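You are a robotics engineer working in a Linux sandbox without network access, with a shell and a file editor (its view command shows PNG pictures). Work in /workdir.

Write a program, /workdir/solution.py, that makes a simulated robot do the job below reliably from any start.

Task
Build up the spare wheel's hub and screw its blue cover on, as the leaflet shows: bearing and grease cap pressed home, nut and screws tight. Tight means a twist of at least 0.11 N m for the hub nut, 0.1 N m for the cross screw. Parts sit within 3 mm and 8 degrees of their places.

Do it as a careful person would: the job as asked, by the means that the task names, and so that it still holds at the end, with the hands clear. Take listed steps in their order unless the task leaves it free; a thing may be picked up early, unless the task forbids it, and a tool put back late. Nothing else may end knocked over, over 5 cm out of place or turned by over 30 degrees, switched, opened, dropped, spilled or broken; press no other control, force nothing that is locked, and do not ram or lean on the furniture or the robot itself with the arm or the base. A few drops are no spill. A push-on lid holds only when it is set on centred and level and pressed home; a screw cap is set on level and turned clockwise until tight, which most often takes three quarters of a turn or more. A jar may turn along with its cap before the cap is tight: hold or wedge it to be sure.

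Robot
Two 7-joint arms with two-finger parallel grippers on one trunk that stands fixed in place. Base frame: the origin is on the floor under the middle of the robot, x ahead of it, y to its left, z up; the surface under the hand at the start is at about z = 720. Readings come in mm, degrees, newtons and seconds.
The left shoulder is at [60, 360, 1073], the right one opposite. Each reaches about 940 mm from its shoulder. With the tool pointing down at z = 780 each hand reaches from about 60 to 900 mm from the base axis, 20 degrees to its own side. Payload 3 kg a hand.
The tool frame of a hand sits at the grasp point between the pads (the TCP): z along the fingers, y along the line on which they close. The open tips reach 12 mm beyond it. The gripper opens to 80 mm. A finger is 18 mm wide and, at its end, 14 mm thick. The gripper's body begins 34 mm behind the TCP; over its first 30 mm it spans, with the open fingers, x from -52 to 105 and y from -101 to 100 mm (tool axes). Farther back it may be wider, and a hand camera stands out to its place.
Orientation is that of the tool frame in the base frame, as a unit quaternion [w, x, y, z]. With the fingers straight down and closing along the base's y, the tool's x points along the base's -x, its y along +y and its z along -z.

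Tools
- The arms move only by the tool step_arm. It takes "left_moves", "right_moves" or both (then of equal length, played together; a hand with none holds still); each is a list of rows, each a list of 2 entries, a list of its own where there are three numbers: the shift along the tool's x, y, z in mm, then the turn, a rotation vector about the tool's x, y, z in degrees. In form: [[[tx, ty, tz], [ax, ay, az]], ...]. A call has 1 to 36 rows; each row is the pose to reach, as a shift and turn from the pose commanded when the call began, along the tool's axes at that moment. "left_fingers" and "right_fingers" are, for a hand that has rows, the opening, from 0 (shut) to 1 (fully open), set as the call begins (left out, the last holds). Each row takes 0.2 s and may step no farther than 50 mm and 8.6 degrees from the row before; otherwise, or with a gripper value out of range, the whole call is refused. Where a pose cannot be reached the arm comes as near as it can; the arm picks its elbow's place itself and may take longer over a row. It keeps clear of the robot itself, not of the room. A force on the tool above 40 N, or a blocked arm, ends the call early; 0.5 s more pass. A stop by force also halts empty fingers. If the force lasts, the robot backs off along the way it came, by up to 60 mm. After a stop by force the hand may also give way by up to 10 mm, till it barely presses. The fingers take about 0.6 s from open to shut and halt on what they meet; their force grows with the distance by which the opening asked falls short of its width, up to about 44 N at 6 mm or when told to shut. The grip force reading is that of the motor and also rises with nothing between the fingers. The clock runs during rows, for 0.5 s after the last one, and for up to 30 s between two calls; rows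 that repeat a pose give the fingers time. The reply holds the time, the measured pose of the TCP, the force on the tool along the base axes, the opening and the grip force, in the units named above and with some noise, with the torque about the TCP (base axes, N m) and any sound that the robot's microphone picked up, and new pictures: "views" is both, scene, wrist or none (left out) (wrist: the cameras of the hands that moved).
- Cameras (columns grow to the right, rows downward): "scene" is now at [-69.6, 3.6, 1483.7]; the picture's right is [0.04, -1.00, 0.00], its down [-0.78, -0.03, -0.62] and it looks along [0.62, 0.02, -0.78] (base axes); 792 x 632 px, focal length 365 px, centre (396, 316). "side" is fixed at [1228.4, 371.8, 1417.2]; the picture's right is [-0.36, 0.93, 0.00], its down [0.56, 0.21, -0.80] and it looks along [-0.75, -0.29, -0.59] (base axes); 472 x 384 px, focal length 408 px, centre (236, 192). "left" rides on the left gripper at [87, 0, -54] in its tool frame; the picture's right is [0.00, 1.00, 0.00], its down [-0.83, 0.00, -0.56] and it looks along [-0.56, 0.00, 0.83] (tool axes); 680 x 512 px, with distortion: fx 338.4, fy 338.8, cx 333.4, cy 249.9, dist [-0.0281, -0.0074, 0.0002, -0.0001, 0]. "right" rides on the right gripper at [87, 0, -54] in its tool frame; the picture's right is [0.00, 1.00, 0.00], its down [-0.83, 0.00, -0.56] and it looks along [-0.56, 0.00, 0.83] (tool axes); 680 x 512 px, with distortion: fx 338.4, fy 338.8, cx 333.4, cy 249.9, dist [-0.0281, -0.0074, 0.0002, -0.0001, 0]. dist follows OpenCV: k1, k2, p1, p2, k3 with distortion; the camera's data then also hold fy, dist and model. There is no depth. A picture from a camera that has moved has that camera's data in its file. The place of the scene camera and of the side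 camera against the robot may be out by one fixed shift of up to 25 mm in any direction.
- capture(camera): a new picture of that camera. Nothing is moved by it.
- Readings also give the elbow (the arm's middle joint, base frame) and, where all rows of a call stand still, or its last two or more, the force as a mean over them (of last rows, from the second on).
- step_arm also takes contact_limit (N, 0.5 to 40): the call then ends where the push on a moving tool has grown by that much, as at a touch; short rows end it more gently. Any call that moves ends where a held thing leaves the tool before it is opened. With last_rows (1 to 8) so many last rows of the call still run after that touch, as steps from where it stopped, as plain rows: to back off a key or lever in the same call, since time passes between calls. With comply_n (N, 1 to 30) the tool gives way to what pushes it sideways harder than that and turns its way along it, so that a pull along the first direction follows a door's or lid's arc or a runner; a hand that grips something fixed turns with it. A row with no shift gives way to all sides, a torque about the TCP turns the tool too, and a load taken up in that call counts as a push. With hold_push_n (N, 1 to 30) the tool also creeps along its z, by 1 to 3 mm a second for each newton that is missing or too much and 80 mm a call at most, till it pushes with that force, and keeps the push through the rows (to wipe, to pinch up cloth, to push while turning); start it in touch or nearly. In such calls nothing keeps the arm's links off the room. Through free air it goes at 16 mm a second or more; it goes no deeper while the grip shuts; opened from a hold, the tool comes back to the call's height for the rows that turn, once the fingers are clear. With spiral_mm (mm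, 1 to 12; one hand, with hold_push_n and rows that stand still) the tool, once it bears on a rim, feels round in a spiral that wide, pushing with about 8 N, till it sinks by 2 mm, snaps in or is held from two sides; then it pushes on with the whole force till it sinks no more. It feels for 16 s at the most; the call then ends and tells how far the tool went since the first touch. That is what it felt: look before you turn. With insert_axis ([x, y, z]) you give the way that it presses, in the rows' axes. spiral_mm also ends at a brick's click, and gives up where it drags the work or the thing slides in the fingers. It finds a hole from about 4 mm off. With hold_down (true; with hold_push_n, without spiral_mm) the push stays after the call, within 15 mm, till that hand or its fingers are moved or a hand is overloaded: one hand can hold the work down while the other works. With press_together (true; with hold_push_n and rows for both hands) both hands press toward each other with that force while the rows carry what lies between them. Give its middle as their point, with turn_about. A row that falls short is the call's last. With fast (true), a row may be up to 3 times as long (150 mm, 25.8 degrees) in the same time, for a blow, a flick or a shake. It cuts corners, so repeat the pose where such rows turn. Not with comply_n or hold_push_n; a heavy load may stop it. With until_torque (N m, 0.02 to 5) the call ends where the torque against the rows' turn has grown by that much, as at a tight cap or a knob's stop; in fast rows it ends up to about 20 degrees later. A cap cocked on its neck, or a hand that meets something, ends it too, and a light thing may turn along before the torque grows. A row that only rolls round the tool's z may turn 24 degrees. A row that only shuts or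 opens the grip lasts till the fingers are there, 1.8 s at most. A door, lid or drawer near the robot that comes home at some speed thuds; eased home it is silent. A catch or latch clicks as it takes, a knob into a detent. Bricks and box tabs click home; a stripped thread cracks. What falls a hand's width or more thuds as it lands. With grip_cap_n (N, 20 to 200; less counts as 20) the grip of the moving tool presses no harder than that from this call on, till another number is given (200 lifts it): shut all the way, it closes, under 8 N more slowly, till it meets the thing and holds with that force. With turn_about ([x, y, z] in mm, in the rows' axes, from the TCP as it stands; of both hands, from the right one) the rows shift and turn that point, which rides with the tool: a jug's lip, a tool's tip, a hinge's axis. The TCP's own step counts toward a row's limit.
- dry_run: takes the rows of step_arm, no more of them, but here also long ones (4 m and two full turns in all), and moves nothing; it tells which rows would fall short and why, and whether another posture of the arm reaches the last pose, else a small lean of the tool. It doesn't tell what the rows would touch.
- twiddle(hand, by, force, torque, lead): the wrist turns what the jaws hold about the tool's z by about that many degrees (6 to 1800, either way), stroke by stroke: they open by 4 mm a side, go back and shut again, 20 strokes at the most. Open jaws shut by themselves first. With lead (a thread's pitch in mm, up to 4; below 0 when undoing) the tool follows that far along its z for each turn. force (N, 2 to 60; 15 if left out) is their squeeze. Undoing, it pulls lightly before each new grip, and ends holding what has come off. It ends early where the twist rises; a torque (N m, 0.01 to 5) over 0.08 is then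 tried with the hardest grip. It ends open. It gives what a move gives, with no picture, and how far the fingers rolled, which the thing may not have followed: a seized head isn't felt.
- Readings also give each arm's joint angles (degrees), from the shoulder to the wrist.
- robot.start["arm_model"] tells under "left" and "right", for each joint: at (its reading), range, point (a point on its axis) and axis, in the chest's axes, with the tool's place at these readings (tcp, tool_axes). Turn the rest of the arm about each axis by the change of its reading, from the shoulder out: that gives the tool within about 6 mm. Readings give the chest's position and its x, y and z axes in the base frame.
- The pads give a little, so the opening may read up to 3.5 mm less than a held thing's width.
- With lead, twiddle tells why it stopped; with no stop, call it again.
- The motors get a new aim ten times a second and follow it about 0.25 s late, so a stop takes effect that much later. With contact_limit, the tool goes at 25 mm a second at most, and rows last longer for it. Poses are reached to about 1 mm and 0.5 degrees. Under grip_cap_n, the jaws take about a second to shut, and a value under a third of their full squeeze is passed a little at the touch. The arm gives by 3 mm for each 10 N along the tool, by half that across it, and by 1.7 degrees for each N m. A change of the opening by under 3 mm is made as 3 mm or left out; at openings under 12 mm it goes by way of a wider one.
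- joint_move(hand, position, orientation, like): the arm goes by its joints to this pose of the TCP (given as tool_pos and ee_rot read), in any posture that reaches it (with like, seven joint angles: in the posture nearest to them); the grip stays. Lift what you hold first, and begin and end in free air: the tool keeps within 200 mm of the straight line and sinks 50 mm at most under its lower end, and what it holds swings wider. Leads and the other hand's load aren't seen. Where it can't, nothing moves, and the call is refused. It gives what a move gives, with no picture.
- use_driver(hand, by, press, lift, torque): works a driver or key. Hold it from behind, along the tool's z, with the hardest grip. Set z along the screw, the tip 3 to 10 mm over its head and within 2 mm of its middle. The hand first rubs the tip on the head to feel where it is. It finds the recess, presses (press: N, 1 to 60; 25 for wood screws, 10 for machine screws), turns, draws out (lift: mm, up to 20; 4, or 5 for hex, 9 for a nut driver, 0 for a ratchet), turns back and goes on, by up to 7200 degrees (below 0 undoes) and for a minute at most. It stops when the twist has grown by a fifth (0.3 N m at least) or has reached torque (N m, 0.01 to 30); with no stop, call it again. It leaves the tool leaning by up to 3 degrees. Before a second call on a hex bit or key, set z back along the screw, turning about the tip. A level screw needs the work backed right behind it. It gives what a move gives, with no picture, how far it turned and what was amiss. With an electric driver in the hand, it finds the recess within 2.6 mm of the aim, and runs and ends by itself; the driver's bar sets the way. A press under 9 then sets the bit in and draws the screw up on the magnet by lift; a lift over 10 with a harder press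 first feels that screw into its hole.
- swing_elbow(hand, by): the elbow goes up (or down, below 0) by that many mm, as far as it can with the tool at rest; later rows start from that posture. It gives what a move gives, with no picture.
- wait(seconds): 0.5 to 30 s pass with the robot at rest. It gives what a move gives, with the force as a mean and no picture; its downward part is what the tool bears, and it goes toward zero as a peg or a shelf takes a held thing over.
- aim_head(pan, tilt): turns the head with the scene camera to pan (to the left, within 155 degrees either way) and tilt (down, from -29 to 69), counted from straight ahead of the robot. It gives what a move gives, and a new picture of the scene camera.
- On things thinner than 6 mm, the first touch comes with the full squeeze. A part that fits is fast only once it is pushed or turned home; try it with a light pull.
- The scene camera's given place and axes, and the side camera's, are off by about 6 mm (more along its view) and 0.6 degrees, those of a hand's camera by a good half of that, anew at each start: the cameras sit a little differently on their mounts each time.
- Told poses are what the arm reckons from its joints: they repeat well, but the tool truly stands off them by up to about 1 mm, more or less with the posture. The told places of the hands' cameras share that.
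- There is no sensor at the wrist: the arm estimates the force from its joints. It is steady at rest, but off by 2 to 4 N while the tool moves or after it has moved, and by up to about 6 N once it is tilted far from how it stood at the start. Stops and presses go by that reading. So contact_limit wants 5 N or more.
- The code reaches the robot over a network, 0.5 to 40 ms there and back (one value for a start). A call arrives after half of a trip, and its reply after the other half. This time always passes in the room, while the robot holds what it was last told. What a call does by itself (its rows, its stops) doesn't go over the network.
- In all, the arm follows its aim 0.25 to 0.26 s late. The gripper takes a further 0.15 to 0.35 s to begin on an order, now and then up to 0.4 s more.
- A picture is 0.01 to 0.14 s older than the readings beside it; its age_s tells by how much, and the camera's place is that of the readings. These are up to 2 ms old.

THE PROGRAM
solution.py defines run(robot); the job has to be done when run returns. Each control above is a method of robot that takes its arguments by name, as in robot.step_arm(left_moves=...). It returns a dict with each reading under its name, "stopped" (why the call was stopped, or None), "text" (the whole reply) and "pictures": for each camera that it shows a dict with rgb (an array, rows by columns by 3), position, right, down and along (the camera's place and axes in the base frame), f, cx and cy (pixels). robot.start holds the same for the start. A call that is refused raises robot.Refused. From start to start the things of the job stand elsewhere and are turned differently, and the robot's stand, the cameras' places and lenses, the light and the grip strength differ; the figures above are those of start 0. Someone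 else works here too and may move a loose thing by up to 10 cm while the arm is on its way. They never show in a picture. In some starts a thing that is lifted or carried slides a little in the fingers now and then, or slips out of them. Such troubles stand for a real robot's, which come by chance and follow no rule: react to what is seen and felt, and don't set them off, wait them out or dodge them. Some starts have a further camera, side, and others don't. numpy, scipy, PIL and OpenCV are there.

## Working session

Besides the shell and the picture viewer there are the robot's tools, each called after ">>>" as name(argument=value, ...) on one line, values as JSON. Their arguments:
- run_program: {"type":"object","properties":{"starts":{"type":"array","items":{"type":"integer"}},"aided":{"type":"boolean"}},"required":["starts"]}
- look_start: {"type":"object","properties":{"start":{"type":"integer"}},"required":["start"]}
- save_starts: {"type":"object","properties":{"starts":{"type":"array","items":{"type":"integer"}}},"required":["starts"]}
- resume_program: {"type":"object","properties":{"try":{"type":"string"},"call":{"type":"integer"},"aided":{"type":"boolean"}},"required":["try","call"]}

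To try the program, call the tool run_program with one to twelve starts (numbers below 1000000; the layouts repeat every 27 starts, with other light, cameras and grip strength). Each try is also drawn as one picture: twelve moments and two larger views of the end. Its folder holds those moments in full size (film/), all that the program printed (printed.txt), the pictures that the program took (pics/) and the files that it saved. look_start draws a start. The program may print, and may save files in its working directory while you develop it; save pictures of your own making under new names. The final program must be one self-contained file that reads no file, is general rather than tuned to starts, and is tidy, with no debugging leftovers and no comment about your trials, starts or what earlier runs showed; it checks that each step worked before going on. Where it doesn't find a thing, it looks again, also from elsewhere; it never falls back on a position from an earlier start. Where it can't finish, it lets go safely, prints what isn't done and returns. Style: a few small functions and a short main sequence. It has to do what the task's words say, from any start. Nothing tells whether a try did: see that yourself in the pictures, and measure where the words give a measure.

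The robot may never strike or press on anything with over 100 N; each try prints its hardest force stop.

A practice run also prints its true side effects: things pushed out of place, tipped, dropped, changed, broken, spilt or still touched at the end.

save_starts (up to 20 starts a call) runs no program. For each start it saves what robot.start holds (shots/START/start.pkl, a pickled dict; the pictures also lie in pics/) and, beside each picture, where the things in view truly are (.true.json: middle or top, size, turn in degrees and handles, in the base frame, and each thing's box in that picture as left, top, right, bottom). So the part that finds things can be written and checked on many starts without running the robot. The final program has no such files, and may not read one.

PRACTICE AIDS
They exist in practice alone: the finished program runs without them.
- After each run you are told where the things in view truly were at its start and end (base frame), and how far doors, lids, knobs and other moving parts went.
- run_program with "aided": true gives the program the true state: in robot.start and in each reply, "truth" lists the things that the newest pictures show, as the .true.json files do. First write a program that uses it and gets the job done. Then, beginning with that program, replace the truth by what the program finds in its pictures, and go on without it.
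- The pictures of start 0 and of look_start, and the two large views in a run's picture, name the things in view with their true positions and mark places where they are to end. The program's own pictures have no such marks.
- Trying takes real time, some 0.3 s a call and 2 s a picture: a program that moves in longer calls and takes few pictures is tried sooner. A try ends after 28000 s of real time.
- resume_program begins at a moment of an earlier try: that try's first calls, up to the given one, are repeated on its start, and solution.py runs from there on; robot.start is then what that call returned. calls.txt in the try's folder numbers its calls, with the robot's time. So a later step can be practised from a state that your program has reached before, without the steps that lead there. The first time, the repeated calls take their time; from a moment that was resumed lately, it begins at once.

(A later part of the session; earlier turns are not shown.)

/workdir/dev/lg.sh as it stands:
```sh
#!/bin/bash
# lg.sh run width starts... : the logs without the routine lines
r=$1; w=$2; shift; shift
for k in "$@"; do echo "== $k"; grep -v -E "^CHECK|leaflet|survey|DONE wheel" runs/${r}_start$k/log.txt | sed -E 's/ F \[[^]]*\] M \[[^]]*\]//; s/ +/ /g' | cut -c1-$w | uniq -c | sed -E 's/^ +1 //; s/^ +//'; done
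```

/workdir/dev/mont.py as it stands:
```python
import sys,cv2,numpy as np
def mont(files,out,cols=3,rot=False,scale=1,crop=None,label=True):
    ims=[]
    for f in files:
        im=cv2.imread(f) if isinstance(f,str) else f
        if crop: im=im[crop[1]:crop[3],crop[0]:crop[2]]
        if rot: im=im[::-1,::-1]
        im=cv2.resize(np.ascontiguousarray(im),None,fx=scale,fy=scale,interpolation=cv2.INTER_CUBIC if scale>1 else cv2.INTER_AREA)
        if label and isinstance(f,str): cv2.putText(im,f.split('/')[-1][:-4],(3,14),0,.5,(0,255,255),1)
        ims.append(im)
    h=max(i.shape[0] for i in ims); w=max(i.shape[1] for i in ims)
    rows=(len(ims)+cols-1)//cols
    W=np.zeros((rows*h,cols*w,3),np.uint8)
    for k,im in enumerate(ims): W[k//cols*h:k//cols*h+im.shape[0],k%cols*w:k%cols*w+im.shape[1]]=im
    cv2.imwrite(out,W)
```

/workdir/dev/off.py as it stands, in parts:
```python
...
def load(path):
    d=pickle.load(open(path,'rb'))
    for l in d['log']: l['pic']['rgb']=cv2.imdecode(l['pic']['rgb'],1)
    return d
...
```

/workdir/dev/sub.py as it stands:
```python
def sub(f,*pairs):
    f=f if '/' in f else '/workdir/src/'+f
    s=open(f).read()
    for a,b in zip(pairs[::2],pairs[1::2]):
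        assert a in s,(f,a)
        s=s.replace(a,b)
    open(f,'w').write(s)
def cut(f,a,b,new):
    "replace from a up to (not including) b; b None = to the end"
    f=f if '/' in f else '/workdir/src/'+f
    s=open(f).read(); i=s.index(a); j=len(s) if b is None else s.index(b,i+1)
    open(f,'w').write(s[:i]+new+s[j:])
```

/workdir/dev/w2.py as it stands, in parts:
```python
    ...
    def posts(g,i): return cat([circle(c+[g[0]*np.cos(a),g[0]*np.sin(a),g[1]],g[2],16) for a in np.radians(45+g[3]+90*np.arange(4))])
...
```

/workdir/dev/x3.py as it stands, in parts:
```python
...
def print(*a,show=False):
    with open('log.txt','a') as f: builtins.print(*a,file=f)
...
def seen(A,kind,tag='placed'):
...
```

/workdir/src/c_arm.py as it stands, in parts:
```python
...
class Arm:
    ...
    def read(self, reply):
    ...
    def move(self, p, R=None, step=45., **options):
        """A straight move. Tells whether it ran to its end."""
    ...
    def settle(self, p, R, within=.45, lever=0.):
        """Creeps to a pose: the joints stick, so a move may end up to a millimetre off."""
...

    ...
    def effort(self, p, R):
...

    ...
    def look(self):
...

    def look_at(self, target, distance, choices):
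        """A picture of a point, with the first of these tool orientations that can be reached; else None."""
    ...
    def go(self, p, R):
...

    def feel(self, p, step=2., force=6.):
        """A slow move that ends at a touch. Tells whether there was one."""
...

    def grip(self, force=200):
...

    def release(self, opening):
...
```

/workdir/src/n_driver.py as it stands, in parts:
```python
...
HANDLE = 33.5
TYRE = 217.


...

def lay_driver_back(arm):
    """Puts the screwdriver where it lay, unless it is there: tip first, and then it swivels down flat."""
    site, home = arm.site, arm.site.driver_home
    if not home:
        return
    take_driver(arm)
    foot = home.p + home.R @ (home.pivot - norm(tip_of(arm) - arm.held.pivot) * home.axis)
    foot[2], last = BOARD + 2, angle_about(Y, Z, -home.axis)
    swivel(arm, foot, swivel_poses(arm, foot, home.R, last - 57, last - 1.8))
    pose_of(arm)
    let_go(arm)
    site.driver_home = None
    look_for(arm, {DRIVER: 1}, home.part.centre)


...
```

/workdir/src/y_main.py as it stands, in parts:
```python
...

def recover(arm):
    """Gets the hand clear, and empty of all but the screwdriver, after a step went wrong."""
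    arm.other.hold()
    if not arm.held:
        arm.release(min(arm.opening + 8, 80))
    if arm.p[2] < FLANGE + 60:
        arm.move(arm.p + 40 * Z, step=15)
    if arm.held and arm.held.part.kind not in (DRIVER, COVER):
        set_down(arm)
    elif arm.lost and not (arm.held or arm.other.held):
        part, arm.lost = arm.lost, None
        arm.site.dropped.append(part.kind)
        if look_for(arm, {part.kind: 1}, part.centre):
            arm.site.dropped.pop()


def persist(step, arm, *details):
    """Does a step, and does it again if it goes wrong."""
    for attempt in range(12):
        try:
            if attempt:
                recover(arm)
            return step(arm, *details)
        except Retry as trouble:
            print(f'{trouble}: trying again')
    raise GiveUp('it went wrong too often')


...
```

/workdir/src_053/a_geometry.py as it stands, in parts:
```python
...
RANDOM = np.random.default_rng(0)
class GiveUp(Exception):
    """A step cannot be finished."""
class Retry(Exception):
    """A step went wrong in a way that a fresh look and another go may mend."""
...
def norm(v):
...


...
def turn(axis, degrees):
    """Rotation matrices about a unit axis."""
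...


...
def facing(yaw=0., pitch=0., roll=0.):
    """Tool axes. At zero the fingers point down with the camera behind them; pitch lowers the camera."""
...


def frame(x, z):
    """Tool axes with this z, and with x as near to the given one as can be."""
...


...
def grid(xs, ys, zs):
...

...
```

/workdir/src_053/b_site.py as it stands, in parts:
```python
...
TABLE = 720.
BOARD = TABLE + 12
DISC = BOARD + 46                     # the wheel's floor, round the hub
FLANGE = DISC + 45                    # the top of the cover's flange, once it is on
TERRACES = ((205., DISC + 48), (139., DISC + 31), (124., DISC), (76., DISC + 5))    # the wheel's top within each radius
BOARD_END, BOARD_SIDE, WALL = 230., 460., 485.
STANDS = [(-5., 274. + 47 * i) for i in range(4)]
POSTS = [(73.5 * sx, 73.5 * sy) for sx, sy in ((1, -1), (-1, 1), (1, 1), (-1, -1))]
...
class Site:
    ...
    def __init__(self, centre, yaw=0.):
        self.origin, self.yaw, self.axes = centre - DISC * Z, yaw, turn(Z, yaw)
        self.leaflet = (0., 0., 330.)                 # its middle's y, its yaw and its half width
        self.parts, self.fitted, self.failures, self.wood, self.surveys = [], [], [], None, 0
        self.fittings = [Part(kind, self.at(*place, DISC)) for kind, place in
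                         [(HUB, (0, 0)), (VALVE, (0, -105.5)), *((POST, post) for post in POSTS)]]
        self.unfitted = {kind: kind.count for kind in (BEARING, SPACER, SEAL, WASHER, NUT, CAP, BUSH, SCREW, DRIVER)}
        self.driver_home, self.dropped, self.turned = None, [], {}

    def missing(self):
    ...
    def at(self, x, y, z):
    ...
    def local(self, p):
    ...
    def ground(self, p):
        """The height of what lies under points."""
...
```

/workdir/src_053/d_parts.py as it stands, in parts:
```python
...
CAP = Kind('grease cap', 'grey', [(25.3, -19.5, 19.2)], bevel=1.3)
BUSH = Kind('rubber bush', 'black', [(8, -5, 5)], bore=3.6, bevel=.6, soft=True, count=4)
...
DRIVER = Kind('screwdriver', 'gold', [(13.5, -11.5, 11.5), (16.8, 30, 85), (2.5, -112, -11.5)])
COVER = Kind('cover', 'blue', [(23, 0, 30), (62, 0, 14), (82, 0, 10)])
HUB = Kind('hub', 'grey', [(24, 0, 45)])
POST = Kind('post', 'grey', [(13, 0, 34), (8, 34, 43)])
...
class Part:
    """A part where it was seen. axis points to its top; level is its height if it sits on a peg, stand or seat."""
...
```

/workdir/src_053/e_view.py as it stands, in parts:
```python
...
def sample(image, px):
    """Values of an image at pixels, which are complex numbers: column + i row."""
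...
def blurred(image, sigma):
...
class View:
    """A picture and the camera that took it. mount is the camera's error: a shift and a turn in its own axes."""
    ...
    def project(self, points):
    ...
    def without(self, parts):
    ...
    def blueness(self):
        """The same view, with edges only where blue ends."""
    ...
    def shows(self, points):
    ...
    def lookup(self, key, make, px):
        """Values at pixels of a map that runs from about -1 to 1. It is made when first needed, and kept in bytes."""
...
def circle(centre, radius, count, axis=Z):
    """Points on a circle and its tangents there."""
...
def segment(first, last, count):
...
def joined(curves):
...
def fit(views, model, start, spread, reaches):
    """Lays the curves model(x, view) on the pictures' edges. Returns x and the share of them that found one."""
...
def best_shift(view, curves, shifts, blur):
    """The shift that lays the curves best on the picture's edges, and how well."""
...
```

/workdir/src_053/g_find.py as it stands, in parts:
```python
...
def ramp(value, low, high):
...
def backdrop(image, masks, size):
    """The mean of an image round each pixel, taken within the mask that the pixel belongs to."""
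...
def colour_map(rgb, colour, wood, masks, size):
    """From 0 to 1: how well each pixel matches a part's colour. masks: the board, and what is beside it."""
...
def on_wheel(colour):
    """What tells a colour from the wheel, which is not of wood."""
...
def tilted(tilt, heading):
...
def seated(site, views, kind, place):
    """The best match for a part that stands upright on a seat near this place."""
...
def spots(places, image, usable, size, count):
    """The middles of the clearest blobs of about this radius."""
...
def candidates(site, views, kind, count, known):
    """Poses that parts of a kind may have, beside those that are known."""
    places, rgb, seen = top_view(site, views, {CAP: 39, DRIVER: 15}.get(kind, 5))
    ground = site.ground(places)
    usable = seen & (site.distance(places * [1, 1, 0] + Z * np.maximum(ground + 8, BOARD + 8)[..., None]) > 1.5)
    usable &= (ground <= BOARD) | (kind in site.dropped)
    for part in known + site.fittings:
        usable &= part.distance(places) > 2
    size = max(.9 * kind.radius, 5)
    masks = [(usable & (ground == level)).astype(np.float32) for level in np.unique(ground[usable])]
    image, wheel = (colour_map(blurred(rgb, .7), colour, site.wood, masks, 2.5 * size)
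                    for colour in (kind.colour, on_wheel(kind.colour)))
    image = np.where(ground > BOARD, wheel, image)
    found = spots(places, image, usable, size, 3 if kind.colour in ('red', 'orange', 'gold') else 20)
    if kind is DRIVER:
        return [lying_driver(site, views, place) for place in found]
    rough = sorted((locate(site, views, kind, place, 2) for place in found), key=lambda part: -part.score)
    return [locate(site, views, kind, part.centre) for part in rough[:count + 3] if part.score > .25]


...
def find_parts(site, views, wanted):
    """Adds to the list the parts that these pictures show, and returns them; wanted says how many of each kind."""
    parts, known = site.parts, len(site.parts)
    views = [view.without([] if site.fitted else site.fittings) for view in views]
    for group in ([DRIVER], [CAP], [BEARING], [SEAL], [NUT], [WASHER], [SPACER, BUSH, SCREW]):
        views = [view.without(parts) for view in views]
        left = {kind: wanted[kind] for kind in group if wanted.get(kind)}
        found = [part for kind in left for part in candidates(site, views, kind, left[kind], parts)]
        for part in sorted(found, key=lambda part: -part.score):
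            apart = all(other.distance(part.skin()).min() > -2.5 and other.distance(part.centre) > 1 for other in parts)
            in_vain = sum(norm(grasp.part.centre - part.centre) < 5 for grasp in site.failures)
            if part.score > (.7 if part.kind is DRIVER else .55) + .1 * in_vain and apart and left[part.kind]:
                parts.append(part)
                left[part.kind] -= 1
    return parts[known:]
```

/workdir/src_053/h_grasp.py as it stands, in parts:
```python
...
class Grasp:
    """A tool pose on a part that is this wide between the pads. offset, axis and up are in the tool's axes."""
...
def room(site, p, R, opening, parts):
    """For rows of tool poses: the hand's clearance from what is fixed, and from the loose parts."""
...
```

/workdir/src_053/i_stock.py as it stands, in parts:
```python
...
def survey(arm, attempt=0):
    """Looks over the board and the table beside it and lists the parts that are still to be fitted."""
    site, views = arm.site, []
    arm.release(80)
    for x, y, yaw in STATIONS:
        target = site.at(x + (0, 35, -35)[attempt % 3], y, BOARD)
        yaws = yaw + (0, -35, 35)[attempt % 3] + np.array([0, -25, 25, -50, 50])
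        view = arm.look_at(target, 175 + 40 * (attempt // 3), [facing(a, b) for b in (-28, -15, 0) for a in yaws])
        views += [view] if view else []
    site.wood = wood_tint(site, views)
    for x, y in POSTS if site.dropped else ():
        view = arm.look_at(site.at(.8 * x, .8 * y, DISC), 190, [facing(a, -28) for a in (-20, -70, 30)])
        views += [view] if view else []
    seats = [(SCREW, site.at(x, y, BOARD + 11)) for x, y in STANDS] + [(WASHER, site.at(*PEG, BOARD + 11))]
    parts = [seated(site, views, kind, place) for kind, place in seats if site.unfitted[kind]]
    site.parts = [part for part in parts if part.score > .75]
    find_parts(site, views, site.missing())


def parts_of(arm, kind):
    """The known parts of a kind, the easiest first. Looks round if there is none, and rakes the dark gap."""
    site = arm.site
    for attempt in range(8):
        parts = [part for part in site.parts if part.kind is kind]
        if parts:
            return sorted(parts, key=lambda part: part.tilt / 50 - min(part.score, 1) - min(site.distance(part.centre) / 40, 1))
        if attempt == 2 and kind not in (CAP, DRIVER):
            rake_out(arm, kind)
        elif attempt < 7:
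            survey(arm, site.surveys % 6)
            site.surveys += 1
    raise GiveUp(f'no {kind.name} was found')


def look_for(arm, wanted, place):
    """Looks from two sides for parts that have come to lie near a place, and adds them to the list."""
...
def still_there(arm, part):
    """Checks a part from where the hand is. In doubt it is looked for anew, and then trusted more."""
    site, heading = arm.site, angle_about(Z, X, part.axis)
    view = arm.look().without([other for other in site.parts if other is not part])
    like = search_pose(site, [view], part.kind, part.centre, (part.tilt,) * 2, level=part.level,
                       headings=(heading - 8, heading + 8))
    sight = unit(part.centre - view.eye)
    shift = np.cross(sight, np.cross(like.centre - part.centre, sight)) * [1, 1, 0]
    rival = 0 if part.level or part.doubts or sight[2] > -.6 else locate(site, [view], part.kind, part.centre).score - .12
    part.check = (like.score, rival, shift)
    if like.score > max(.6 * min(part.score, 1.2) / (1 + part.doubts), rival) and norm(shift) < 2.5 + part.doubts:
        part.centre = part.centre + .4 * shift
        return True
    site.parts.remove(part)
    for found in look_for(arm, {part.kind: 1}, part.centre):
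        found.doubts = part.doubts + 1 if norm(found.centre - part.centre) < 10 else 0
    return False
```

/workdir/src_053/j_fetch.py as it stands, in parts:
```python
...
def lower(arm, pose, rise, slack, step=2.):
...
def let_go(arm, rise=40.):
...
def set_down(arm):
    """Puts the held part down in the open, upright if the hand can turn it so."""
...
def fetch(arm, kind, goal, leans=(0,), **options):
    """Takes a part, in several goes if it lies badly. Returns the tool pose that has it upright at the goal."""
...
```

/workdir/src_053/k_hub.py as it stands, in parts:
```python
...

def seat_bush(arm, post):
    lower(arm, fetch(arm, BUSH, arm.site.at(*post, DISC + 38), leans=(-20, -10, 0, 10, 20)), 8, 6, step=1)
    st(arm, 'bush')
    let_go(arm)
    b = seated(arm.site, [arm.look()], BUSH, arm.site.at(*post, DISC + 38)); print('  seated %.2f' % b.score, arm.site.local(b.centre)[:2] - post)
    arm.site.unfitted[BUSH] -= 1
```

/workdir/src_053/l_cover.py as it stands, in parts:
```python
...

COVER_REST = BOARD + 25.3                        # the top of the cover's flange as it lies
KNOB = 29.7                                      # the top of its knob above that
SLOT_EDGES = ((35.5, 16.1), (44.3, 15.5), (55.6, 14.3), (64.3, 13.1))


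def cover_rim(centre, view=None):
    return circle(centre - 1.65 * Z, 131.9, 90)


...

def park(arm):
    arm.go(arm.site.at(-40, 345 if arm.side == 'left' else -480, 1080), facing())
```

```bash
cd /workdir; dev/lg.sh 054 200 20 7
```

```text
== 20
60.0 0.0 -8.0 3 3.8 4.4
60.0 0.0 -15.0 6.8 3.4 6.6
60.0 10.0 0.0 3 7.2 1.1
60.0 10.0 8.0 4.1 3.4 0.3
60.0 10.0 15.0 8.3 3.4 0.1
60.0 10.0 -8.0 4.1 3.4 2.6
60.0 10.0 -15.0 8.3 3.4 4.9
60.0 20.0 0.0 3 6.1 1.4
60.0 20.0 8.0 5.3 3.4 0.6
60.0 20.0 -8.0 5.3 3.4 2.8
56.0 0.0 0.0 3 5.8 1.3
56.0 0.0 8.0 3 3.2 0.3
56.0 0.0 -8.0 3 3.6 4.5
56.0 0.0 -15.0 7.0 3.4 6.5
56.0 10.0 0.0 3 7.0 1.1
56.0 10.0 8.0 4.3 3.4 0.3
56.0 10.0 -8.0 4.3 3.4 2.7
56.0 20.0 0.0 3 5.9 1.3
56.0 20.0 8.0 5.5 3.4 0.6
56.0 20.0 -8.0 5.5 3.4 2.9
again t 59.2 True screwdriver(-100,312|87|1.46) err [ 1.1 -12.4 -2.7]/0 0.88 0.00 [ 0.3 -0.3]
grip screwdriver sq 1 pitch 0 w 33.5 t 64.4 [438.5 321.6 750.2] op 32.9 | 
driver mid in tool [68.6 -1.9 2.6] model [69.3 0.1 6.2] op 32.9 0 91.0
point down [(np.float64(45.0), np.float64(3.4)), (np.float64(52.5), np.float64(0.2)), (np.float64(60.0), np.float64(0.2)), (np.float64(67.5), np.float64(0.3)), (np.float64(75.0), np.float64(0.6)), (n
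POSTURE [ 51. -1. -47. 129. -1. 52. 74.] [-38. 0. 37. -0. 1. 0. -1.] None
swivel t 85.4 [673. 240.3 949.1] op 31.9 | 
driver mid in tool [ 5. -0.1 71.9] model [ 1.2 0.5 72.4] op 31.9 85 -132.0
tip touch t 94.5 [601.6 406.9 906.2] op 31.9 | stopped in row 15 (left hand): the force on the tool changed by as much as was asked; the 
tip [ 2.25 -0.54 174.5 ] 0.19383621
driver mid in tool [ 3.9 -0.1 71.8] model [ 0.9 -0.2 73.3] op 31.9 85 -131.0
TAKEN 95.2
swivel t 109.8 [440.1 323. 751.2] op 31.9 | 
driver mid in tool [71. 0.1 1.3] model [70. 0.7 9.9] op 31.9 19 90.0
POSTURE [ 20. -1. -16. 129. -0. 52. 4.] [-10. 0. 10. 0. 0. -0. 0.] None
look_for ['screwdriver'] [-100. 312. 744.] ['screwdriver(-97,315|86|1.46) err [ -0.3 -12.5 -2.7]/22']
LAID 120.6
60.0 0.0 0.0 3 2.9 1.2
60.0 0.0 -8.0 3 3.8 4.5
60.0 0.0 -15.0 6.8 3.4 6.4
60.0 10.0 0.0 3 7.3 1.0
60.0 10.0 8.0 4.0 3.4 0.3
60.0 10.0 15.0 8.3 3.4 0.1
60.0 10.0 -8.0 4.0 3.4 2.6
60.0 10.0 -15.0 8.3 3.4 4.8
60.0 20.0 0.0 3 6.2 1.3
60.0 20.0 8.0 5.2 3.4 0.7
60.0 20.0 -8.0 5.2 3.4 2.4
56.0 0.0 0.0 3 6.6 1.2
56.0 0.0 8.0 3 3.6 0.2
56.0 0.0 -8.0 3 3.6 4.4
56.0 0.0 -15.0 7.0 3.4 6.5
56.0 10.0 0.0 3 7.1 1.0
56.0 10.0 8.0 4.2 3.4 0.3
56.0 10.0 15.0 8.5 3.4 0.1
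56.0 10.0 -8.0 4.2 3.4 2.8
56.0 10.0 -15.0 8.5 3.4 4.7
56.0 20.0 0.0 3 6.0 1.3
56.0 20.0 8.0 5.5 3.4 0.6
56.0 20.0 -8.0 5.5 3.4 2.5
again t 128.1 True screwdriver(-97,314|86|1.46) err [ -0. -12.6 -2.7]/22 0.80 0.00 [ 0.6 -0.1]
grip screwdriver sq 1 pitch 0 w 33.5 t 133.8 [442.5 324.2 750.4] op 31.6 | 
driver mid in tool [69. 0.5 1.9] model [69.6 0.1 6.3] op 31.6 22 90.0
point down [(np.float64(45.0), np.float64(3.4)), (np.float64(52.5), np.float64(0.2)), (np.float64(60.0), np.float64(0.2)), (np.float64(67.5), np.float64(0.3)), (np.float64(75.0), np.float64(0.6)), (n
swivel t 154.6 [672.4 240.2 948.5] op 31.3 | 
driver mid in tool [ 3.9 -0.3 73.6] model [ 1.6 0.2 72.6] op 31.3 84 -131.0
tip touch t 164.9 [601.1 408.2 907.6] op 31.3 | stopped in row 15 (left hand): the force on the tool changed by as much as was asked; the 
tip [ 3.22 0.17 175.9 ] 0.22159457
driver mid in tool [ 3.1 -0. 72.1] model [ 1.3 0.1 74.7] op 31.3 84 -133.0
TAKEN 165.6
swivel t 180.2 [445.6 325.3 754.4] op 31.3 | 
driver mid in tool [65.6 0.2 8.5] model [71.2 0.3 11.4] op 31.3 19 91.0
POSTURE [ 20. -1. -16. 129. -0. 52. 4.] [-14. 0. 14. 0. 0. -0. -0.] None
look_for ['screwdriver'] [-97. 315. 744.] ['screwdriver(-94,313|87|1.57) err [ 0.7 -12.4 -2.7]/19']
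LAID 193.1
== 7
POSTURE [ 33. -2. -8. 147. -15. 46. -34.] [-15. -0. 15. 0. 1. -0. -1.] None
60.0 0.0 -8.0 3 3.7 7.6
60.0 0.0 -15.0 6.9 3.4 10.2
60.0 10.0 0.0 3 7.2 3.1
60.0 10.0 8.0 4.1 3.4 2.1
60.0 10.0 15.0 8.4 3.4 1.1
60.0 10.0 -8.0 4.1 3.4 5.3
60.0 10.0 -15.0 8.4 3.4 11.0
60.0 20.0 0.0 3 6.1 2.3
60.0 20.0 8.0 5.3 3.4 1.3
60.0 20.0 -8.0 5.3 3.4 3.4
56.0 0.0 0.0 3 5.0 6.1
56.0 0.0 8.0 3 2.5 2.9
56.0 0.0 -8.0 3 3.5 7.6
56.0 0.0 -15.0 7.1 3.4 10.2
56.0 10.0 0.0 3 7.0 3.1
56.0 10.0 8.0 4.3 3.4 2.0
56.0 10.0 -8.0 4.3 3.4 5.2
56.0 20.0 0.0 3 5.9 2.2
56.0 20.0 8.0 5.6 3.4 1.3
56.0 20.0 -8.0 5.6 3.4 3.3
look_for ['screwdriver'] [-99. 312. 744.] ['screwdriver(-99,312|86|1.54) err [ 0.7 -13.4 -2.7]/0']
again t 77.0 False screwdriver(-99,311|87|1.59) err [ 1.3 -13.6 -2.7]/0 0.62 0.00 [-0.3 0.2]
the screwdriver lies elsewhere: trying again
60.0 0.0 -8.0 3 4.1 7.8
60.0 0.0 -15.0 6.5 3.4 10.3
60.0 10.0 0.0 3 7.6 3.2
60.0 10.0 8.0 3.7 3.4 2.1
60.0 10.0 15.0 8.0 3.4 1.1
60.0 10.0 -8.0 3.7 3.4 5.4
60.0 10.0 -15.0 8.0 3.4 10.7
60.0 20.0 0.0 3 6.5 2.3
60.0 20.0 8.0 4.9 3.4 1.3
60.0 20.0 -8.0 4.9 3.4 3.4
56.0 0.0 0.0 3 5.5 6.2
56.0 0.0 8.0 3 2.9 2.9
56.0 0.0 -8.0 3 3.9 7.5
56.0 0.0 -15.0 6.7 3.4 10.3
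56.0 10.0 0.0 3 7.3 3.1
56.0 10.0 8.0 4.0 3.4 2.0
56.0 10.0 15.0 8.2 3.4 1.0
56.0 10.0 -8.0 4.0 3.4 5.3
56.0 10.0 -15.0 8.2 3.4 11.6
56.0 20.0 0.0 3 6.2 2.2
56.0 20.0 8.0 5.2 3.4 1.3
56.0 20.0 -8.0 5.2 3.4 3.3
POSTURE [-32. -2. 17. 150. 1. 32. -86.] [ 12. 0. -12. -0. -1. 0. 1.] None
again t 85.9 True screwdriver(-99,312|86|1.54) err [ 0.8 -13.4 -2.7]/0 0.60 0.00 [0.3 0.1]
grip screwdriver sq 1 pitch 9 w 33.5 t 94.0 [338. 467.6 751.3] op 32.9 | 
driver mid in tool [72. -1.7 -9.4] model [72.5 0.1 -5.5] op 32.9 1 90.0
point down [(np.float64(45.0), np.float64(6.1)), (np.float64(52.5), np.float64(1.0)), (np.float64(60.0), np.float64(1.8)), (np.float64(67.5), np.float64(2.4)), (np.float64(75.0), np.float64(3.3)), (n
swivel t 115.0 [572.7 390. 952.3] op 31.5 | 
driver mid in tool [ 5.9 0.8 74.3] model [ 1.8 1. 76.8] op 31.3 86 -126.0
tip touch t 124.3 [522. 586.7 908.3] op 31.3 | stopped in row 17 (left hand): the force on the tool changed by as much as was asked; the 
tip [ 3.39 -1.44 176.6 ] 0.21623945
driver mid in tool [ 6.1 0.1 73.4] model [ 1.4 -0.6 75.4] op 31.3 86 -127.0
TAKEN 125.2
swivel t 139.8 [339.8 467.7 754.1] op 31.3 | 
driver mid in tool [72.4 -0.2 -5. ] model [71.6 -0.4 -0.4] op 31.3 18 89.0
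look_for ['screwdriver'] [-100. 312. 744.] ['screwdriver(-96,311|86|1.60) err [ -0.1 -14.1 -2.7]/22']
LAID 151.6
60.0 0.0 -15.0 6.5 3.4 10.0
60.0 10.0 0.0 3 7.5 3.0
60.0 10.0 8.0 3.8 3.4 1.9
60.0 10.0 15.0 8.0 3.4 1.0
60.0 10.0 -8.0 3.8 3.4 5.1
60.0 10.0 -15.0 8.0 3.4 10.7
60.0 20.0 0.0 3 6.4 2.2
60.0 20.0 8.0 5.0 3.4 1.3
60.0 20.0 -8.0 5.0 3.4 3.3
56.0 0.0 0.0 3 3.0 5.9
56.0 0.0 -8.0 3 3.8 7.5
56.0 0.0 -15.0 6.8 3.4 9.9
56.0 10.0 0.0 3 7.3 2.9
56.0 10.0 8.0 4.0 3.4 1.9
56.0 10.0 15.0 8.3 3.4 0.9
56.0 10.0 -8.0 4.0 3.4 5.0
56.0 10.0 -15.0 8.3 3.4 10.2
56.0 20.0 0.0 3 6.2 2.1
56.0 20.0 8.0 5.2 3.4 1.2
56.0 20.0 -8.0 5.2 3.4 3.2
look_for ['screwdriver'] [-96. 311. 744.] ['screwdriver(-96,311|86|1.60) err [ -0.1 -14. -2.7]/22']
again t 166.7 False screwdriver(-96,311|86|1.60) err [ -0.1 -14.1 -2.7]/22 0.53 0.00 [ 0.1 -0.1]
the screwdriver lies elsewhere: trying again
60.0 0.0 -15.0 6.6 3.4 10.0
60.0 10.0 0.0 3 7.4 3.0
60.0 10.0 8.0 3.9 3.4 1.9
60.0 10.0 15.0 8.1 3.4 1.0
60.0 10.0 -8.0 3.9 3.4 5.1
60.0 10.0 -15.0 8.1 3.4 10.7
60.0 20.0 0.0 3 6.3 2.2
60.0 20.0 8.0 5.1 3.4 1.3
60.0 20.0 -8.0 5.1 3.4 3.3
56.0 0.0 0.0 3 3.1 5.8
56.0 0.0 -8.0 3 3.7 7.6
56.0 0.0 -15.0 6.9 3.4 9.9
56.0 10.0 0.0 3 7.2 2.9
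56.0 10.0 8.0 4.1 3.4 1.9
56.0 10.0 15.0 8.4 3.4 0.9
56.0 10.0 -8.0 4.1 3.4 5.0
56.0 10.0 -15.0 8.4 3.4 10.2
56.0 20.0 0.0 3 6.1 2.1
56.0 20.0 8.0 5.3 3.4 1.2
56.0 20.0 -8.0 5.3 3.4 3.2
again t 174.5 True screwdriver(-96,311|86|1.60) err [ -0.1 -13.8 -2.7]/22 0.56 0.00 [0.1 0.4]
grip screwdriver sq 1 pitch 9 w 33.5 t 185.9 [341.9 466.6 751.1] op 31.5 | 
driver mid in tool [72.7 -0.2 -9.6] model [73.1 0. -5.5] op 31.5 22 91.0
point down [(np.float64(45.0), np.float64(6.1)), (np.float64(52.5), np.float64(1.0)), (np.float64(60.0), np.float64(1.8)), (np.float64(67.5), np.float64(2.3)), (np.float64(75.0), np.float64(3.3)), (n
swivel t 207.2 [572.6 390.8 955.3] op 31.5 | 
driver mid in tool [ 6.8 1.3 74.2] model [ 2.2 0.4 77.5] op 31.3 85 -131.0
tip touch t 218.4 [521.6 589. 908.1] op 31.3 | stopped in row 20 (left hand): the force on the tool changed by as much as was asked; the 
tip [ 5.22 0.44 176.4 ] 0.16554761
driver mid in tool [ 7.3 1.3 73.9] model [ 2.2 0.2 75.2] op 31.3 85 -132.0
TAKEN 219.2
swivel t 233.5 [343.5 467.6 753.1] op 31.5 | 
driver mid in tool [72.5 -0.1 -5.2] model [71.2 0.2 -0.9] op 31.5 19 90.0
look_for ['screwdriver'] [-96. 312. 744.] ['screwdriver(-94,311|87|1.59) err [ -0. -13.7 -2.7]/22']
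LAID 245.4
```

```bash
cd /workdir; grep -h "^  head" runs/053_start*/log.txt | awk '{print $NF}' | sort -n | awk '{printf "%.2f ",$1}'; echo; grep -h "driven" runs/053_start{0,7,20}/log.txt | sed -E 's/ F .*\|//' | cut -c1-200 | head -8; for k in 0 7 16 20; do grep CHECKPOINT runs/053_start$k/log.txt | awk '{printf "%s:%s ",$2,$4}'; echo; done; cat dev/sub.py
```

```text
0.00 0.00 0.01 0.03 0.06 0.08 0.08 0.08 0.08 0.08 0.10 0.11 0.12 0.13 0.13 0.14 0.15 0.15 0.15 0.16 0.17 0.17 0.17 0.17 0.17 0.18 0.18 0.18 0.18 0.18 0.19 0.19 0.21 0.21 0.21 0.23 0.23 0.24 0.24 0.25 0.25 0.25 0.25 0.25 0.26 0.26 0.27 0.31 
driven 1.1 t 2120.4 [ 512.6   -8.8 1007.5] turned: 100.0 ; stopped: the twist has grown
driven 1.6 t 2145.0 [ 510.4   -9.9 1007. ] turned: 5.0 ; stopped: the twist has grown
driven 2.5 t 2170.8 [ 513.6   -9.2 1006.1] turned: 5.0 ; stopped: the twist has grown
driven 2.8 t 2204.8 [ 364.7  140.7 1005.9] turned: 0.0 ; stopped: the twist has grown
driven 4.2 t 2278.2 [ 508.   140.4 1004.5] turned: 171.0 ; stopped: the bit has found no recess
driven 5.1 t 2300.9 [ 512.   140.2 1003.7] turned: 53.0 ; stopped: the bit has left its recess
driven 4.2 t 2326.5 [ 521.6  136.3 1004.7] turned: 0.0 ; stopped: the twist has grown
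driven 4.3 t 2374.3 [ 362.9   -7.7 1004.9] turned: 67.0 ; stopped: the twist has grown
1:19 2:76 3:125 4:383 5:406 6:478 7:541 8:558 9:586 10:611 11:639 12:675 13:696 14:766 15:869 16:1092 17:1147 18:1192 19:1251 20:1308 21:1397 22:1409 23:1442 24:1454 25:1466 26:1488 27:1500 28:1510 29:1561 30:1563 
1:19 2:76 3:96 4:120 5:145 6:219 7:288 8:316 9:337 10:358 11:383 12:417 13:441 14:461 15:524 16:598 17:653 18:712 19:763 20:812 21:883 22:895 23:907 24:919 25:931 26:943 27:955 28:967 29:1011 30:1014 
1:19 2:189 3:238 4:291 5:315 6:386 7:443 8:463 9:483 10:506 11:530 12:571 13:603 14:656 15:738 16:903 17:961 18:1014 19:1068 20:1127 21:1209 22:1221 23:1233 24:1245 25:1257 26:1269 27:1281 28:1293 29:1341 30:1343 
1:19 2:68 3:90 4:294 5:320 6:389 7:418 8:443 9:463 10:712 11:797 12:863 13:886 14:951 15:1033 16:1263 17:1319 18:1375 19:1430 20:1489 21:1574 22:1586 23:1598 24:1610 25:1622 26:1633 
def sub(f,*pairs):
    f=f if '/' in f else '/workdir/src/'+f
    s=open(f).read()
    for a,b in zip(pairs[::2],pairs[1::2]):
        assert a in s,(f,a)
        s=s.replace(a,b)
    open(f,'w').write(s)
def cut(f,a,b,new):
    "replace from a up to (not including) b; b None = to the end"
    f=f if '/' in f else '/workdir/src/'+f
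    s=open(f).read(); i=s.index(a); j=len(s) if b is None else s.index(b,i+1)
    open(f,'w').write(s[:i]+new+s[j:])
```

```bash
cd /workdir; python - <<'EOF'
exec(open('/workdir/dev/off.py').read())
d=load('runs/053_start7/data.pkl')
ls=[l for l in d['log'] if l['side']=='right']
print(len(ls),[l['n'] for l in ls])
sc=cv2.imread('start0/pics/000_scene.png')
im=np.vstack([np.hstack([ls[5]['pic']['rgb'][:,:,::-1],ls[6]['pic']['rgb'][:,:,::-1]]),np.hstack([cv2.resize(sc[150:500,150:615],(680,512)),ls[8]['pic']['rgb'][:,:,::-1]])])
cv2.imwrite('/tmp/a.png',cv2.resize(im,None,fx=.8,fy=.8,interpolation=cv2.INTER_AREA))
for t in ls[4]['truth']: 
    if t['name'] in('blue cover','wheel board','spare wheel'): print(t)
print({t['name'] for l in d['log'] for t in l['truth'] or []})
EOF
```

```text
10 [0, 1, 2, 3, 49, 50, 51, 52, 53, 54]
{'name': 'blue cover', 'centre': [452.0, -150.0, 772.0], 'size': [264.0, 264.0, 31.0], 'yaw': -90.0, 'tilt': 0, 'foot_top_z': [756.0, 787.0]}
{'name': 'spare wheel', 'centre': [437.0, 215.0, 779.0], 'size': [434.0, 434.0, 94.0], 'yaw': -90.0, 'tilt': 0, 'foot_top_z': [732.0, 826.0]}
{'name': 'wheel board', 'centre': [432.0, 195.0, 738.0], 'size': [960.0, 470.0, 36.0], 'yaw': -90.0, 'tilt': 0, 'foot_top_z': [720.0, 756.0]}
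{'blue cover', 'dust seal', 'leaflet', 'cross screwdriver', 'axle washer', 'hub nut', 'cross screw', 'grease cap', 'spare wheel', 'rubber bush', 'spacer', 'ball bearing', 'old engine', 'wheel board'}
```

View /tmp/a.png

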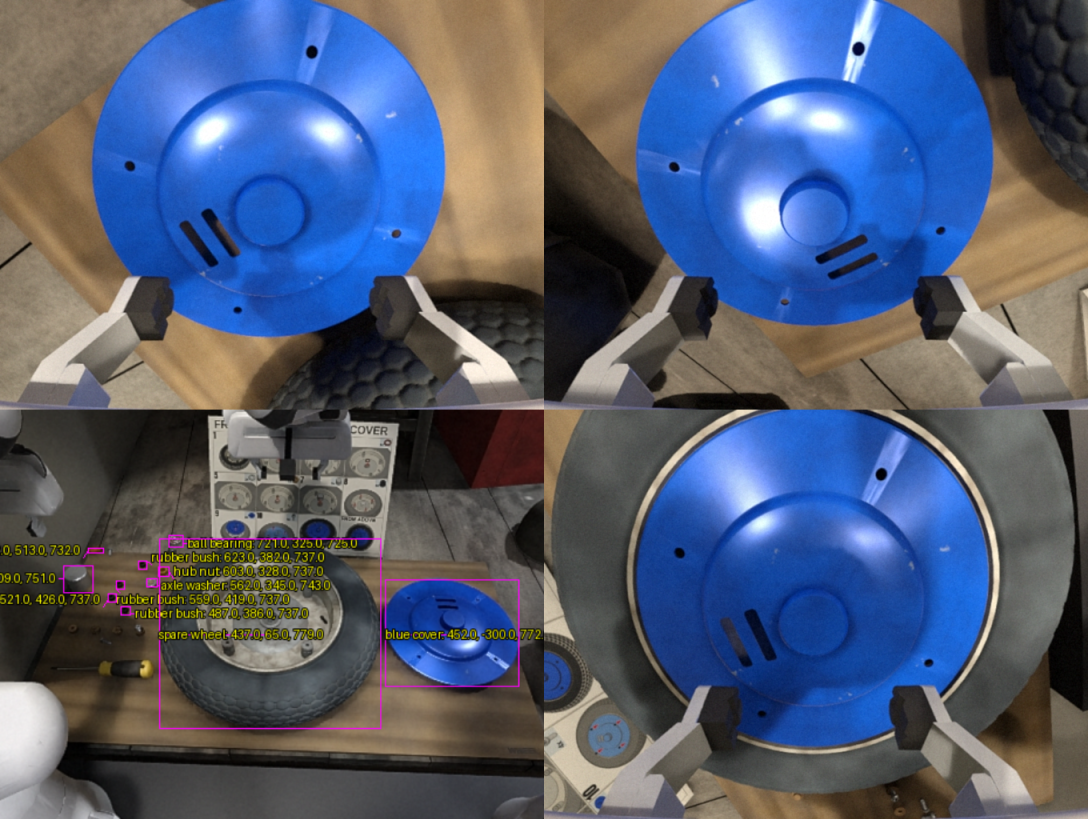

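```bash
cd /workdir; cp -r src src_054; cat > /tmp/ed.py <<'EOF'
exec(open('/workdir/dev/sub.py').read())
cut('l_cover.py','def cover_rim','def park','''def cover_axes(x):
    """x, single or in rows: the middle of the flange's top, its lean about x and y, and the way the slots point."""
    return Rot.from_rotvec(x[..., 3:5] @ [X, Y], degrees=True).as_matrix() @ turn(Z, x[..., 5])


def cover_rim(x, view=None):
    axis = cover_axes(x)[:, 2]
    return circle(x[:3] - 1.65 * axis, COVER_RADIUS, 90, axis)


def cover_marks(x, view=None):
    """The holes, slots and knob."""
    holes = [circle(np.r_[post, -1.2], 3.4, 12) for post in POSTS]
    slots = [segment(np.r_[far, -15, z], np.r_[far, 15, z], 8) for far, z in SLOT_EDGES]
    points, tangents = joined(holes + slots + [circle((KNOB - 1.2) * Z, 21.2, 24)])
    return x[:3] + points @ cover_axes(x).T, tangents @ cover_axes(x).T


def rough_cover(views, centre):
    """The pose near a place that has blue within the rim and none beyond it, by a random search that narrows in."""
    poses = np.r_[centre, 0, 0, 0] + RANDOM.normal(0, (70, 70, 20, 12, 12, 0), (1000, 6))
    for width in (60, 40, 25, 16, 10, 7, 5, 3, 2):
        grows, scores = np.array([-1, -.6, -.2, .2, .6, 1]), 0
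        rings = np.concatenate([circle(-1.65 * Z, COVER_RADIUS + width * grow, 24)[0] for grow in grows])
        points = poses[:, None, :3] + rings @ cover_axes(poses).swapaxes(1, 2)
        for view in views:
            blue = view.lookup('blue', lambda: ramp(view.log[..., 2] - view.log[..., 0], .1, .6), view.project(points))
            scores -= ((blue - .5) * view.shows(points)) @ np.sign(grows).repeat(24)
        best = poses[np.argsort(-scores)[:15]]
        poses = best.repeat(30, 0) + RANDOM.normal(0, (.3, .3, .2, .12, .12, 0), (450, 6)) * width
    return best[0]


def measure_cover(views, centre):
    """The cover's pose, and the share of its marks that the pictures bear out."""
    x = fit([view.blueness() for view in views], cover_rim, rough_cover(views, centre), (9, 9, 9, 5, 5, 1), (8, 5, 3))[0]
    level = norm(x[3:5]) < 2
    x[3:5] *= not level
    x[5] = max(np.arange(-180, 180.), key=lambda yaw: sum(
        best_shift(view, cover_marks(np.r_[x[:5], yaw]), np.zeros((1, 3)), 1.5)[1] for view in views))
    return fit(views, cover_marks, x, (2, 2, 2, *[.001 if level else .1] * 2, 2), (4, 3, 2, 2))


def find_cover(arm):
    """Looks at the cover from three sides, near where it was last. Returns the middle of its flange and its axes."""
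    site = arm.site
    for attempt in range(4):
        views, yaws = [], (0, 70, 140) if site.local(site.cover)[1] > -150 else (0, 60, -30)
        for distance, yaw, pitch in zip((290, 200, 200), yaws, (-30, -15, -10)):
            choices = [facing(yaw + 20 * attempt + change, tip) for tip in (pitch, 0) for change in (0, 25, -25)]
            view = arm.look_at(site.cover, distance + 30 * attempt, choices)
            if view and not views:
                x = rough_cover([view], site.cover)
                site.cover = np.r_[x[:2], np.clip(x[2], COVER_REST, FLANGE)]
            views += [view] if view else []
        if len(views) > 1:
            x, share = measure_cover(views, site.cover)
            print('  cover', x, share)
            if share > .42:
                return x[:3], cover_axes(x)
    raise GiveUp('the cover was not found')


def carry_cover(arm, centre, axes):
    """Takes the cover by its knob and lowers it onto the bushes."""
    site, up, change = arm.site, axes[:, 2], arm.site.axes @ axes.T
    start, end = centre + (KNOB + 2) * up, site.at(0, 0, FLANGE + KNOB + 2)
    R = min((frame(facing(yaw)[:, 0], -up) for yaw in range(-60, 121, 15)), key=lambda R: arm.effort(start, R)
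            + arm.effort(end, change @ R) + max(10 - room(site, start, R, 70, [])[0], 0))
    arm.go(start + 35 * up, R)
    arm.move(start + 16 * up, opening=70)
    arm.settle(start + 16 * up, R)
    if arm.feel(start, step=4, force=8) and norm(arm.p - start) > 2:
        raise Retry('a finger met the cover')
    arm.settle(start, R, .3)
    arm.grip()
    if not 40 < arm.opening < 49:
        raise Retry('the fingers missed the knob')
    end, R = end + change @ R[:, 0] * ((arm.p - start) @ R[:, 0]), change @ arm.R
    arm.held = Grasp(Part(COVER, centre, up), arm.p, arm.R, 50)
    height = end[2] + 5 if norm(end - start) < 10 else max(end[2] + 25, start[2] + 15)
    arm.move(np.r_[start[:2], height], frame(arm.R[:, 0], -Z), step=15)
    arm.move(np.r_[end[:2], height], R, step=25)
    arm.move(end + 3 * Z, R, step=10)
    arm.settle(end + 3 * Z, R, .5, lever=100)
    arm.feel(arm.p - 10 * Z, step=1.5, force=8)
    print('  cover down', arm.p - end, Rot.from_matrix(arm.R @ R.T).as_rotvec(degrees=True))
    let_go(arm)
    site.cover = site.at(0, 0, FLANGE)


def fit_cover(arm):
    """Puts the cover on, and shifts it till its holes stand over the posts."""
    site, other = arm.site, arm.other.site
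    park(arm.other)
    for allowed in (1.4, 1.4, 1.6, 1.9, 2.2, 2.6):
        centre, axes = find_cover(arm)
        misses = np.array([centre + axes @ [*post, 0] - site.at(*post, FLANGE) for post in POSTS])
        if norm(misses[:, :2]).max() < allowed and misses[:, 2].max() < 3:
            site.fitted, other.fitted = ([Part(COVER, seen.at(0, 0, FLANGE))] for seen in (site, other))
            other.wheel_before = None
            return park(arm)
        carry_cover(arm, centre, axes)
    raise GiveUp('the cover does not line up with the posts')


''')
sub('l_cover.py',"COVER_REST = BOARD + 25.3                        # the top of the cover's flange as it lies\nKNOB = 29.7                                      # the top of its knob above that\n",
"COVER_RADIUS = 131.9\nKNOB = 29.7                           # the top of its knob above its flange\n")
sub('b_site.py',"TERRACES =","COVER_REST = BOARD + 25.3             # the same, as it lies beside the wheel\nTERRACES =",
"        self.driver_home, self.dropped, self.turned = None, [], {}\n",
"""        self.cover, self.driver_home, self.turned = self.at(15, -365, COVER_REST), None, {}
        self.wheel_before, self.changes, self.dropped = None, [], False
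""")
sub('d_parts.py',"[(24, 0, 45)]","[(25.5, 0, 45)]")

# the wheel search
sub('g_find.py',"""    usable &= (ground <= BOARD) | (kind in site.dropped)
""","""    usable &= ground <= BOARD
""","""    masks = [(usable & (ground == level)).astype(np.float32) for level in np.unique(ground[usable])]
    image, wheel = (colour_map(blurred(rgb, .7), colour, site.wood, masks, 2.5 * size)
                    for colour in (kind.colour, on_wheel(kind.colour)))
    image = np.where(ground > BOARD, wheel, image)
    found = spots(places, image, usable, size, 3 if kind.colour in ('red', 'orange', 'gold') else 20)
""","""    masks = [(usable & (ground == level)).astype(np.float32) for level in (BOARD, TABLE)]
    image = colour_map(blurred(rgb, .7), kind.colour, site.wood, masks, 2.5 * size)
    found = spots(places, image, usable, size, 3 if kind.colour in ('red', 'orange', 'gold') else 20)
    found += [place for place in site.changes if any(norm(place - view.target) < 40 for view in views)]
""","""            if part.score > (.7 if part.kind is DRIVER else .55) + .1 * in_vain and apart and left[part.kind]:
""","""            enough = .7 if part.kind is DRIVER else .3 if site.ground(part.centre) > BOARD else .55
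            if part.score > enough + .1 * in_vain and apart and left[part.kind]:
""")
sub('i_stock.py',"""    for x, y in POSTS if site.dropped else ():
        view = arm.look_at(site.at(.8 * x, .8 * y, DISC), 190, [facing(a, -28) for a in (-20, -70, 30)])
        views += [view] if view else []
""","","""def parts_of(arm, kind):""",'''def wheel_views(arm):
    """Steep pictures of the wheel from three sides, always from the same places."""
    arm.release(80)
    return [arm.look_at(arm.site.at(0, 0, FLANGE) + 45 * tilted(90, yaw + 180), 210,
                        [facing(yaw + change, -22) for change in (0, 25, -25)]) for yaw in (40, -50, -140)]


def wheel_changes(site, views):
    """The places where the wheel looks different from before, but for those where parts have been fitted."""
    span = np.arange(-TYRE, TYRE)
    places = site.at(0, 0, 0) + grid(span, span, (0,)).reshape(len(span), -1, 3)
    places[..., 2] = site.ground(places) + 3
    fitted = [Part(POST, site.at(*post, FLANGE - 33)) for post in site.turned] if site.fitted else site.fittings[:1]
    fitted += [] if site.fitted else [Part(BUSH, site.at(*post, DISC + 38)) for post in POSTS]
    total, count = np.zeros((2, len(span), len(span)), np.float32)
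    for old, new in zip(site.wheel_before, views):
        if old and new and norm(old.eye - new.eye) < 10:
            shown = (old.shows(places) * new.without(fitted).shows(places)).astype(np.float32)
            change = sample(new.log, new.project(places)) - sample(old.log, old.project(places))
            change = blurred(change - backdrop(change, [shown[..., None]], 25), 1)
            total, count = total + shown * ramp(norm(change), .1, .5), count + shown
    return spots(places, total / (count + .5), (count > 0) & (places[..., 2] > DISC), 7, 3)


def search_wheel(arm, kind):
    """Looks for a part that may have fallen onto the wheel."""
    site = arm.site
    site.changes = wheel_changes(site, wheel_views(arm))
    return any(look_for(arm, {kind: 1}, place) for place in site.changes)


def parts_of(arm, kind):''',"""        elif attempt < 7:
            survey(""","""        elif attempt < 7 and not (site.dropped and attempt in (0, 4) and search_wheel(arm, kind)):
            survey(""",
"""    if like.score > max(.6 * min(part.score, 1.2) / (1 + part.doubts), rival) and""",
"""    enough = (.4 if part.kind in (CAP, DRIVER) else .6) * min(part.score, 1.2) / (1 + part.doubts)
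    if like.score > max(enough, rival) and""")
sub('j_fetch.py',"""    lay_driver_back(arm)
    for _ in range(8):""","""    lay_driver_back(arm)
    arm.site.wheel_before = arm.site.wheel_before or wheel_views(arm)
    for _ in range(8):""")
sub('b_site.py',"BOARD_END, BOARD_SIDE, WALL =","TYRE = 217.\nBOARD_END, BOARD_SIDE, WALL =")
sub('n_driver.py',"TYRE = 217.\n","")
cut('y_main.py','def recover','def persist','''def recover(arm):
    """Gets the hand clear, and empty of all but the screwdriver, after a step went wrong."""
    site = arm.site
    if not arm.held:
        arm.release(min(arm.opening + 8, 80))
    if arm.p[2] < FLANGE + 60:
        arm.move(arm.p + 40 * Z, step=15)
    if arm.held and arm.held.part.kind is not DRIVER:
        set_down(arm)
    elif arm.lost and not arm.held:
        part, arm.lost = arm.lost, None
        if part.kind is COVER:
            site.cover = np.r_[part.centre[:2], FLANGE]
        elif site.ground(part.centre) > BOARD or not look_for(arm, {part.kind: 1}, part.centre):
            site.dropped = True
            search_wheel(arm, part.kind)


''')
cut('k_hub.py','def seat_bush',None,'''def seat_bush(arm, post):
    site, seat = arm.site, arm.site.at(*post, DISC + 38)
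    lower(arm, fetch(arm, BUSH, seat, leans=(-20, -10, 0, 10, 20)), 8, 6, step=1)
    let_go(arm)
    views = chain([arm.look()], filter(None, (arm.look_at(seat, 150, [facing(yaw, -15)]) for yaw in (0, -70, -140))))
    if not any(seated(site, [view], BUSH, seat).score > .6 for view in views):
        arm.lost = Part(BUSH, seat)
        raise Retry('the bush has not stayed on its post')
    site.unfitted[BUSH] -= 1
''')
EOF
python /tmp/ed.py; cat > dev/q11.py <<'EOF'
exec(open('/workdir/dev/off.py').read())
np.set_printoptions(precision=2)
for k in (0,7,16,20,4,1):
    d=load(f'runs/053_start{k}/data.pkl'); ls=[l for l in d['log'] if l['side']=='right'][4:]
    for i in range(0,min(len(ls)-2,6),3):
        V=[View(l['pic'],l['mount'],l['opening']) for l in ls[i:i+3]]; T=[t for t in ls[i+1]['truth'] if t['name']=='blue cover'][0]
        c=np.array(T['centre'])-14.5*Z; t=time.time(); r=rough_cover(V[:1],c+[60,-70,20]); x,s=measure_cover(V,r[:3]); print(k,(r[:3]-c).round(),r[3:5].round(),x[:3]-c,x[3:],T['yaw'],'%.2f %.1fs'%(s,time.time()-t))
    print('  ',[l.strip() for l in open(f'runs/053_start{k}/log.txt') if l.startswith('  cover [')][:2],d['left'][0])
EOF
python dev/q11.py
```

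```text
0 [-5.  6.  3.] [-5. -5.] [-0.21 -0.18 -0.63] [ 0.    0.   -0.03] -90.0 0.69 1.0s
0 [-9. -1.  4.] [ 1. -8.] [-0.17 -0.17  0.86] [ 0.    0.   -0.02] -90.0 0.67 1.0s
   ['cover [ 451.79 -300.18  756.88   -0.04] 0.7029702970297029', 'cover [436.81  64.83 823.33  -0.02] 0.6645962732919255'] [437.73  64.8    0.01]
7 [-7. -1.  0.] [ 1. -6.] [-0.57 -0.16 -0.63] [-0.    0.    0.09] -90.0 0.65 1.0s
7 [-1.  0.  3.] [-0. -1.] [ 0.02  0.64 -0.77] [-0.    0.   -0.18] -90.0 0.53 1.0s
   ['cover [ 451.44 -150.15  756.86    0.08] 0.6428571428571429', 'cover [436.94 214.65 821.85  -0.15] 0.5496894409937888'] [437.4  214.65  -0.03]
16 [-9. -0.  0.] [ 0. -9.] [-0.14 -0.06 -1.06] [0.  0.  0.1] -90.0 0.59 1.0s
16 [ 3. -4.  3.] [2. 4.] [-0.06 -0.36 -0.93] [-0.    0.    0.02] -90.0 0.47 1.0s
   ['cover [ 551.86 -250.07  756.47    0.1 ] 0.596551724137931', 'cover [536.77 114.95 822.92  -0.01] 0.41304347826086957'] [537.11 115.46   0.11]
20 [-8.  0.  1.] [-0. -8.] [-0.33 -0.46 -0.95] [-0.    0.    0.27] -90.0 0.64 1.0s
20 [ 1. -2.  4.] [1. 2.] [-0.14 -0.35  0.31] [ 0.    0.   -0.43] -91.0 0.55 1.0s
   ['cover [ 551.68 -300.47  756.54    0.26] 0.6287625418060201', 'cover [536.75  64.64 822.66  -0.42] 0.554858934169279'] [538.33  65.59  -0.02]
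4 [-5. -3.  1.] [ 3. -5.] [-0.42 -0.61 -0.66] [0.   0.   0.17] -90.0 0.60 0.9s
4 [2. 1. 4.] [-1.  3.] [-0.74  0.07  0.49] [ 0.   -0.   -0.13] -90.0 0.58 0.9s
   ['cover [ 551.58 -300.62  756.82    0.16] 0.5896551724137931', 'cover [536.22  65.08 822.96  -0.13] 0.5745341614906833'] [537.23  65.12   0.14]
   [] [437.26  64.76   0.1 ]
```

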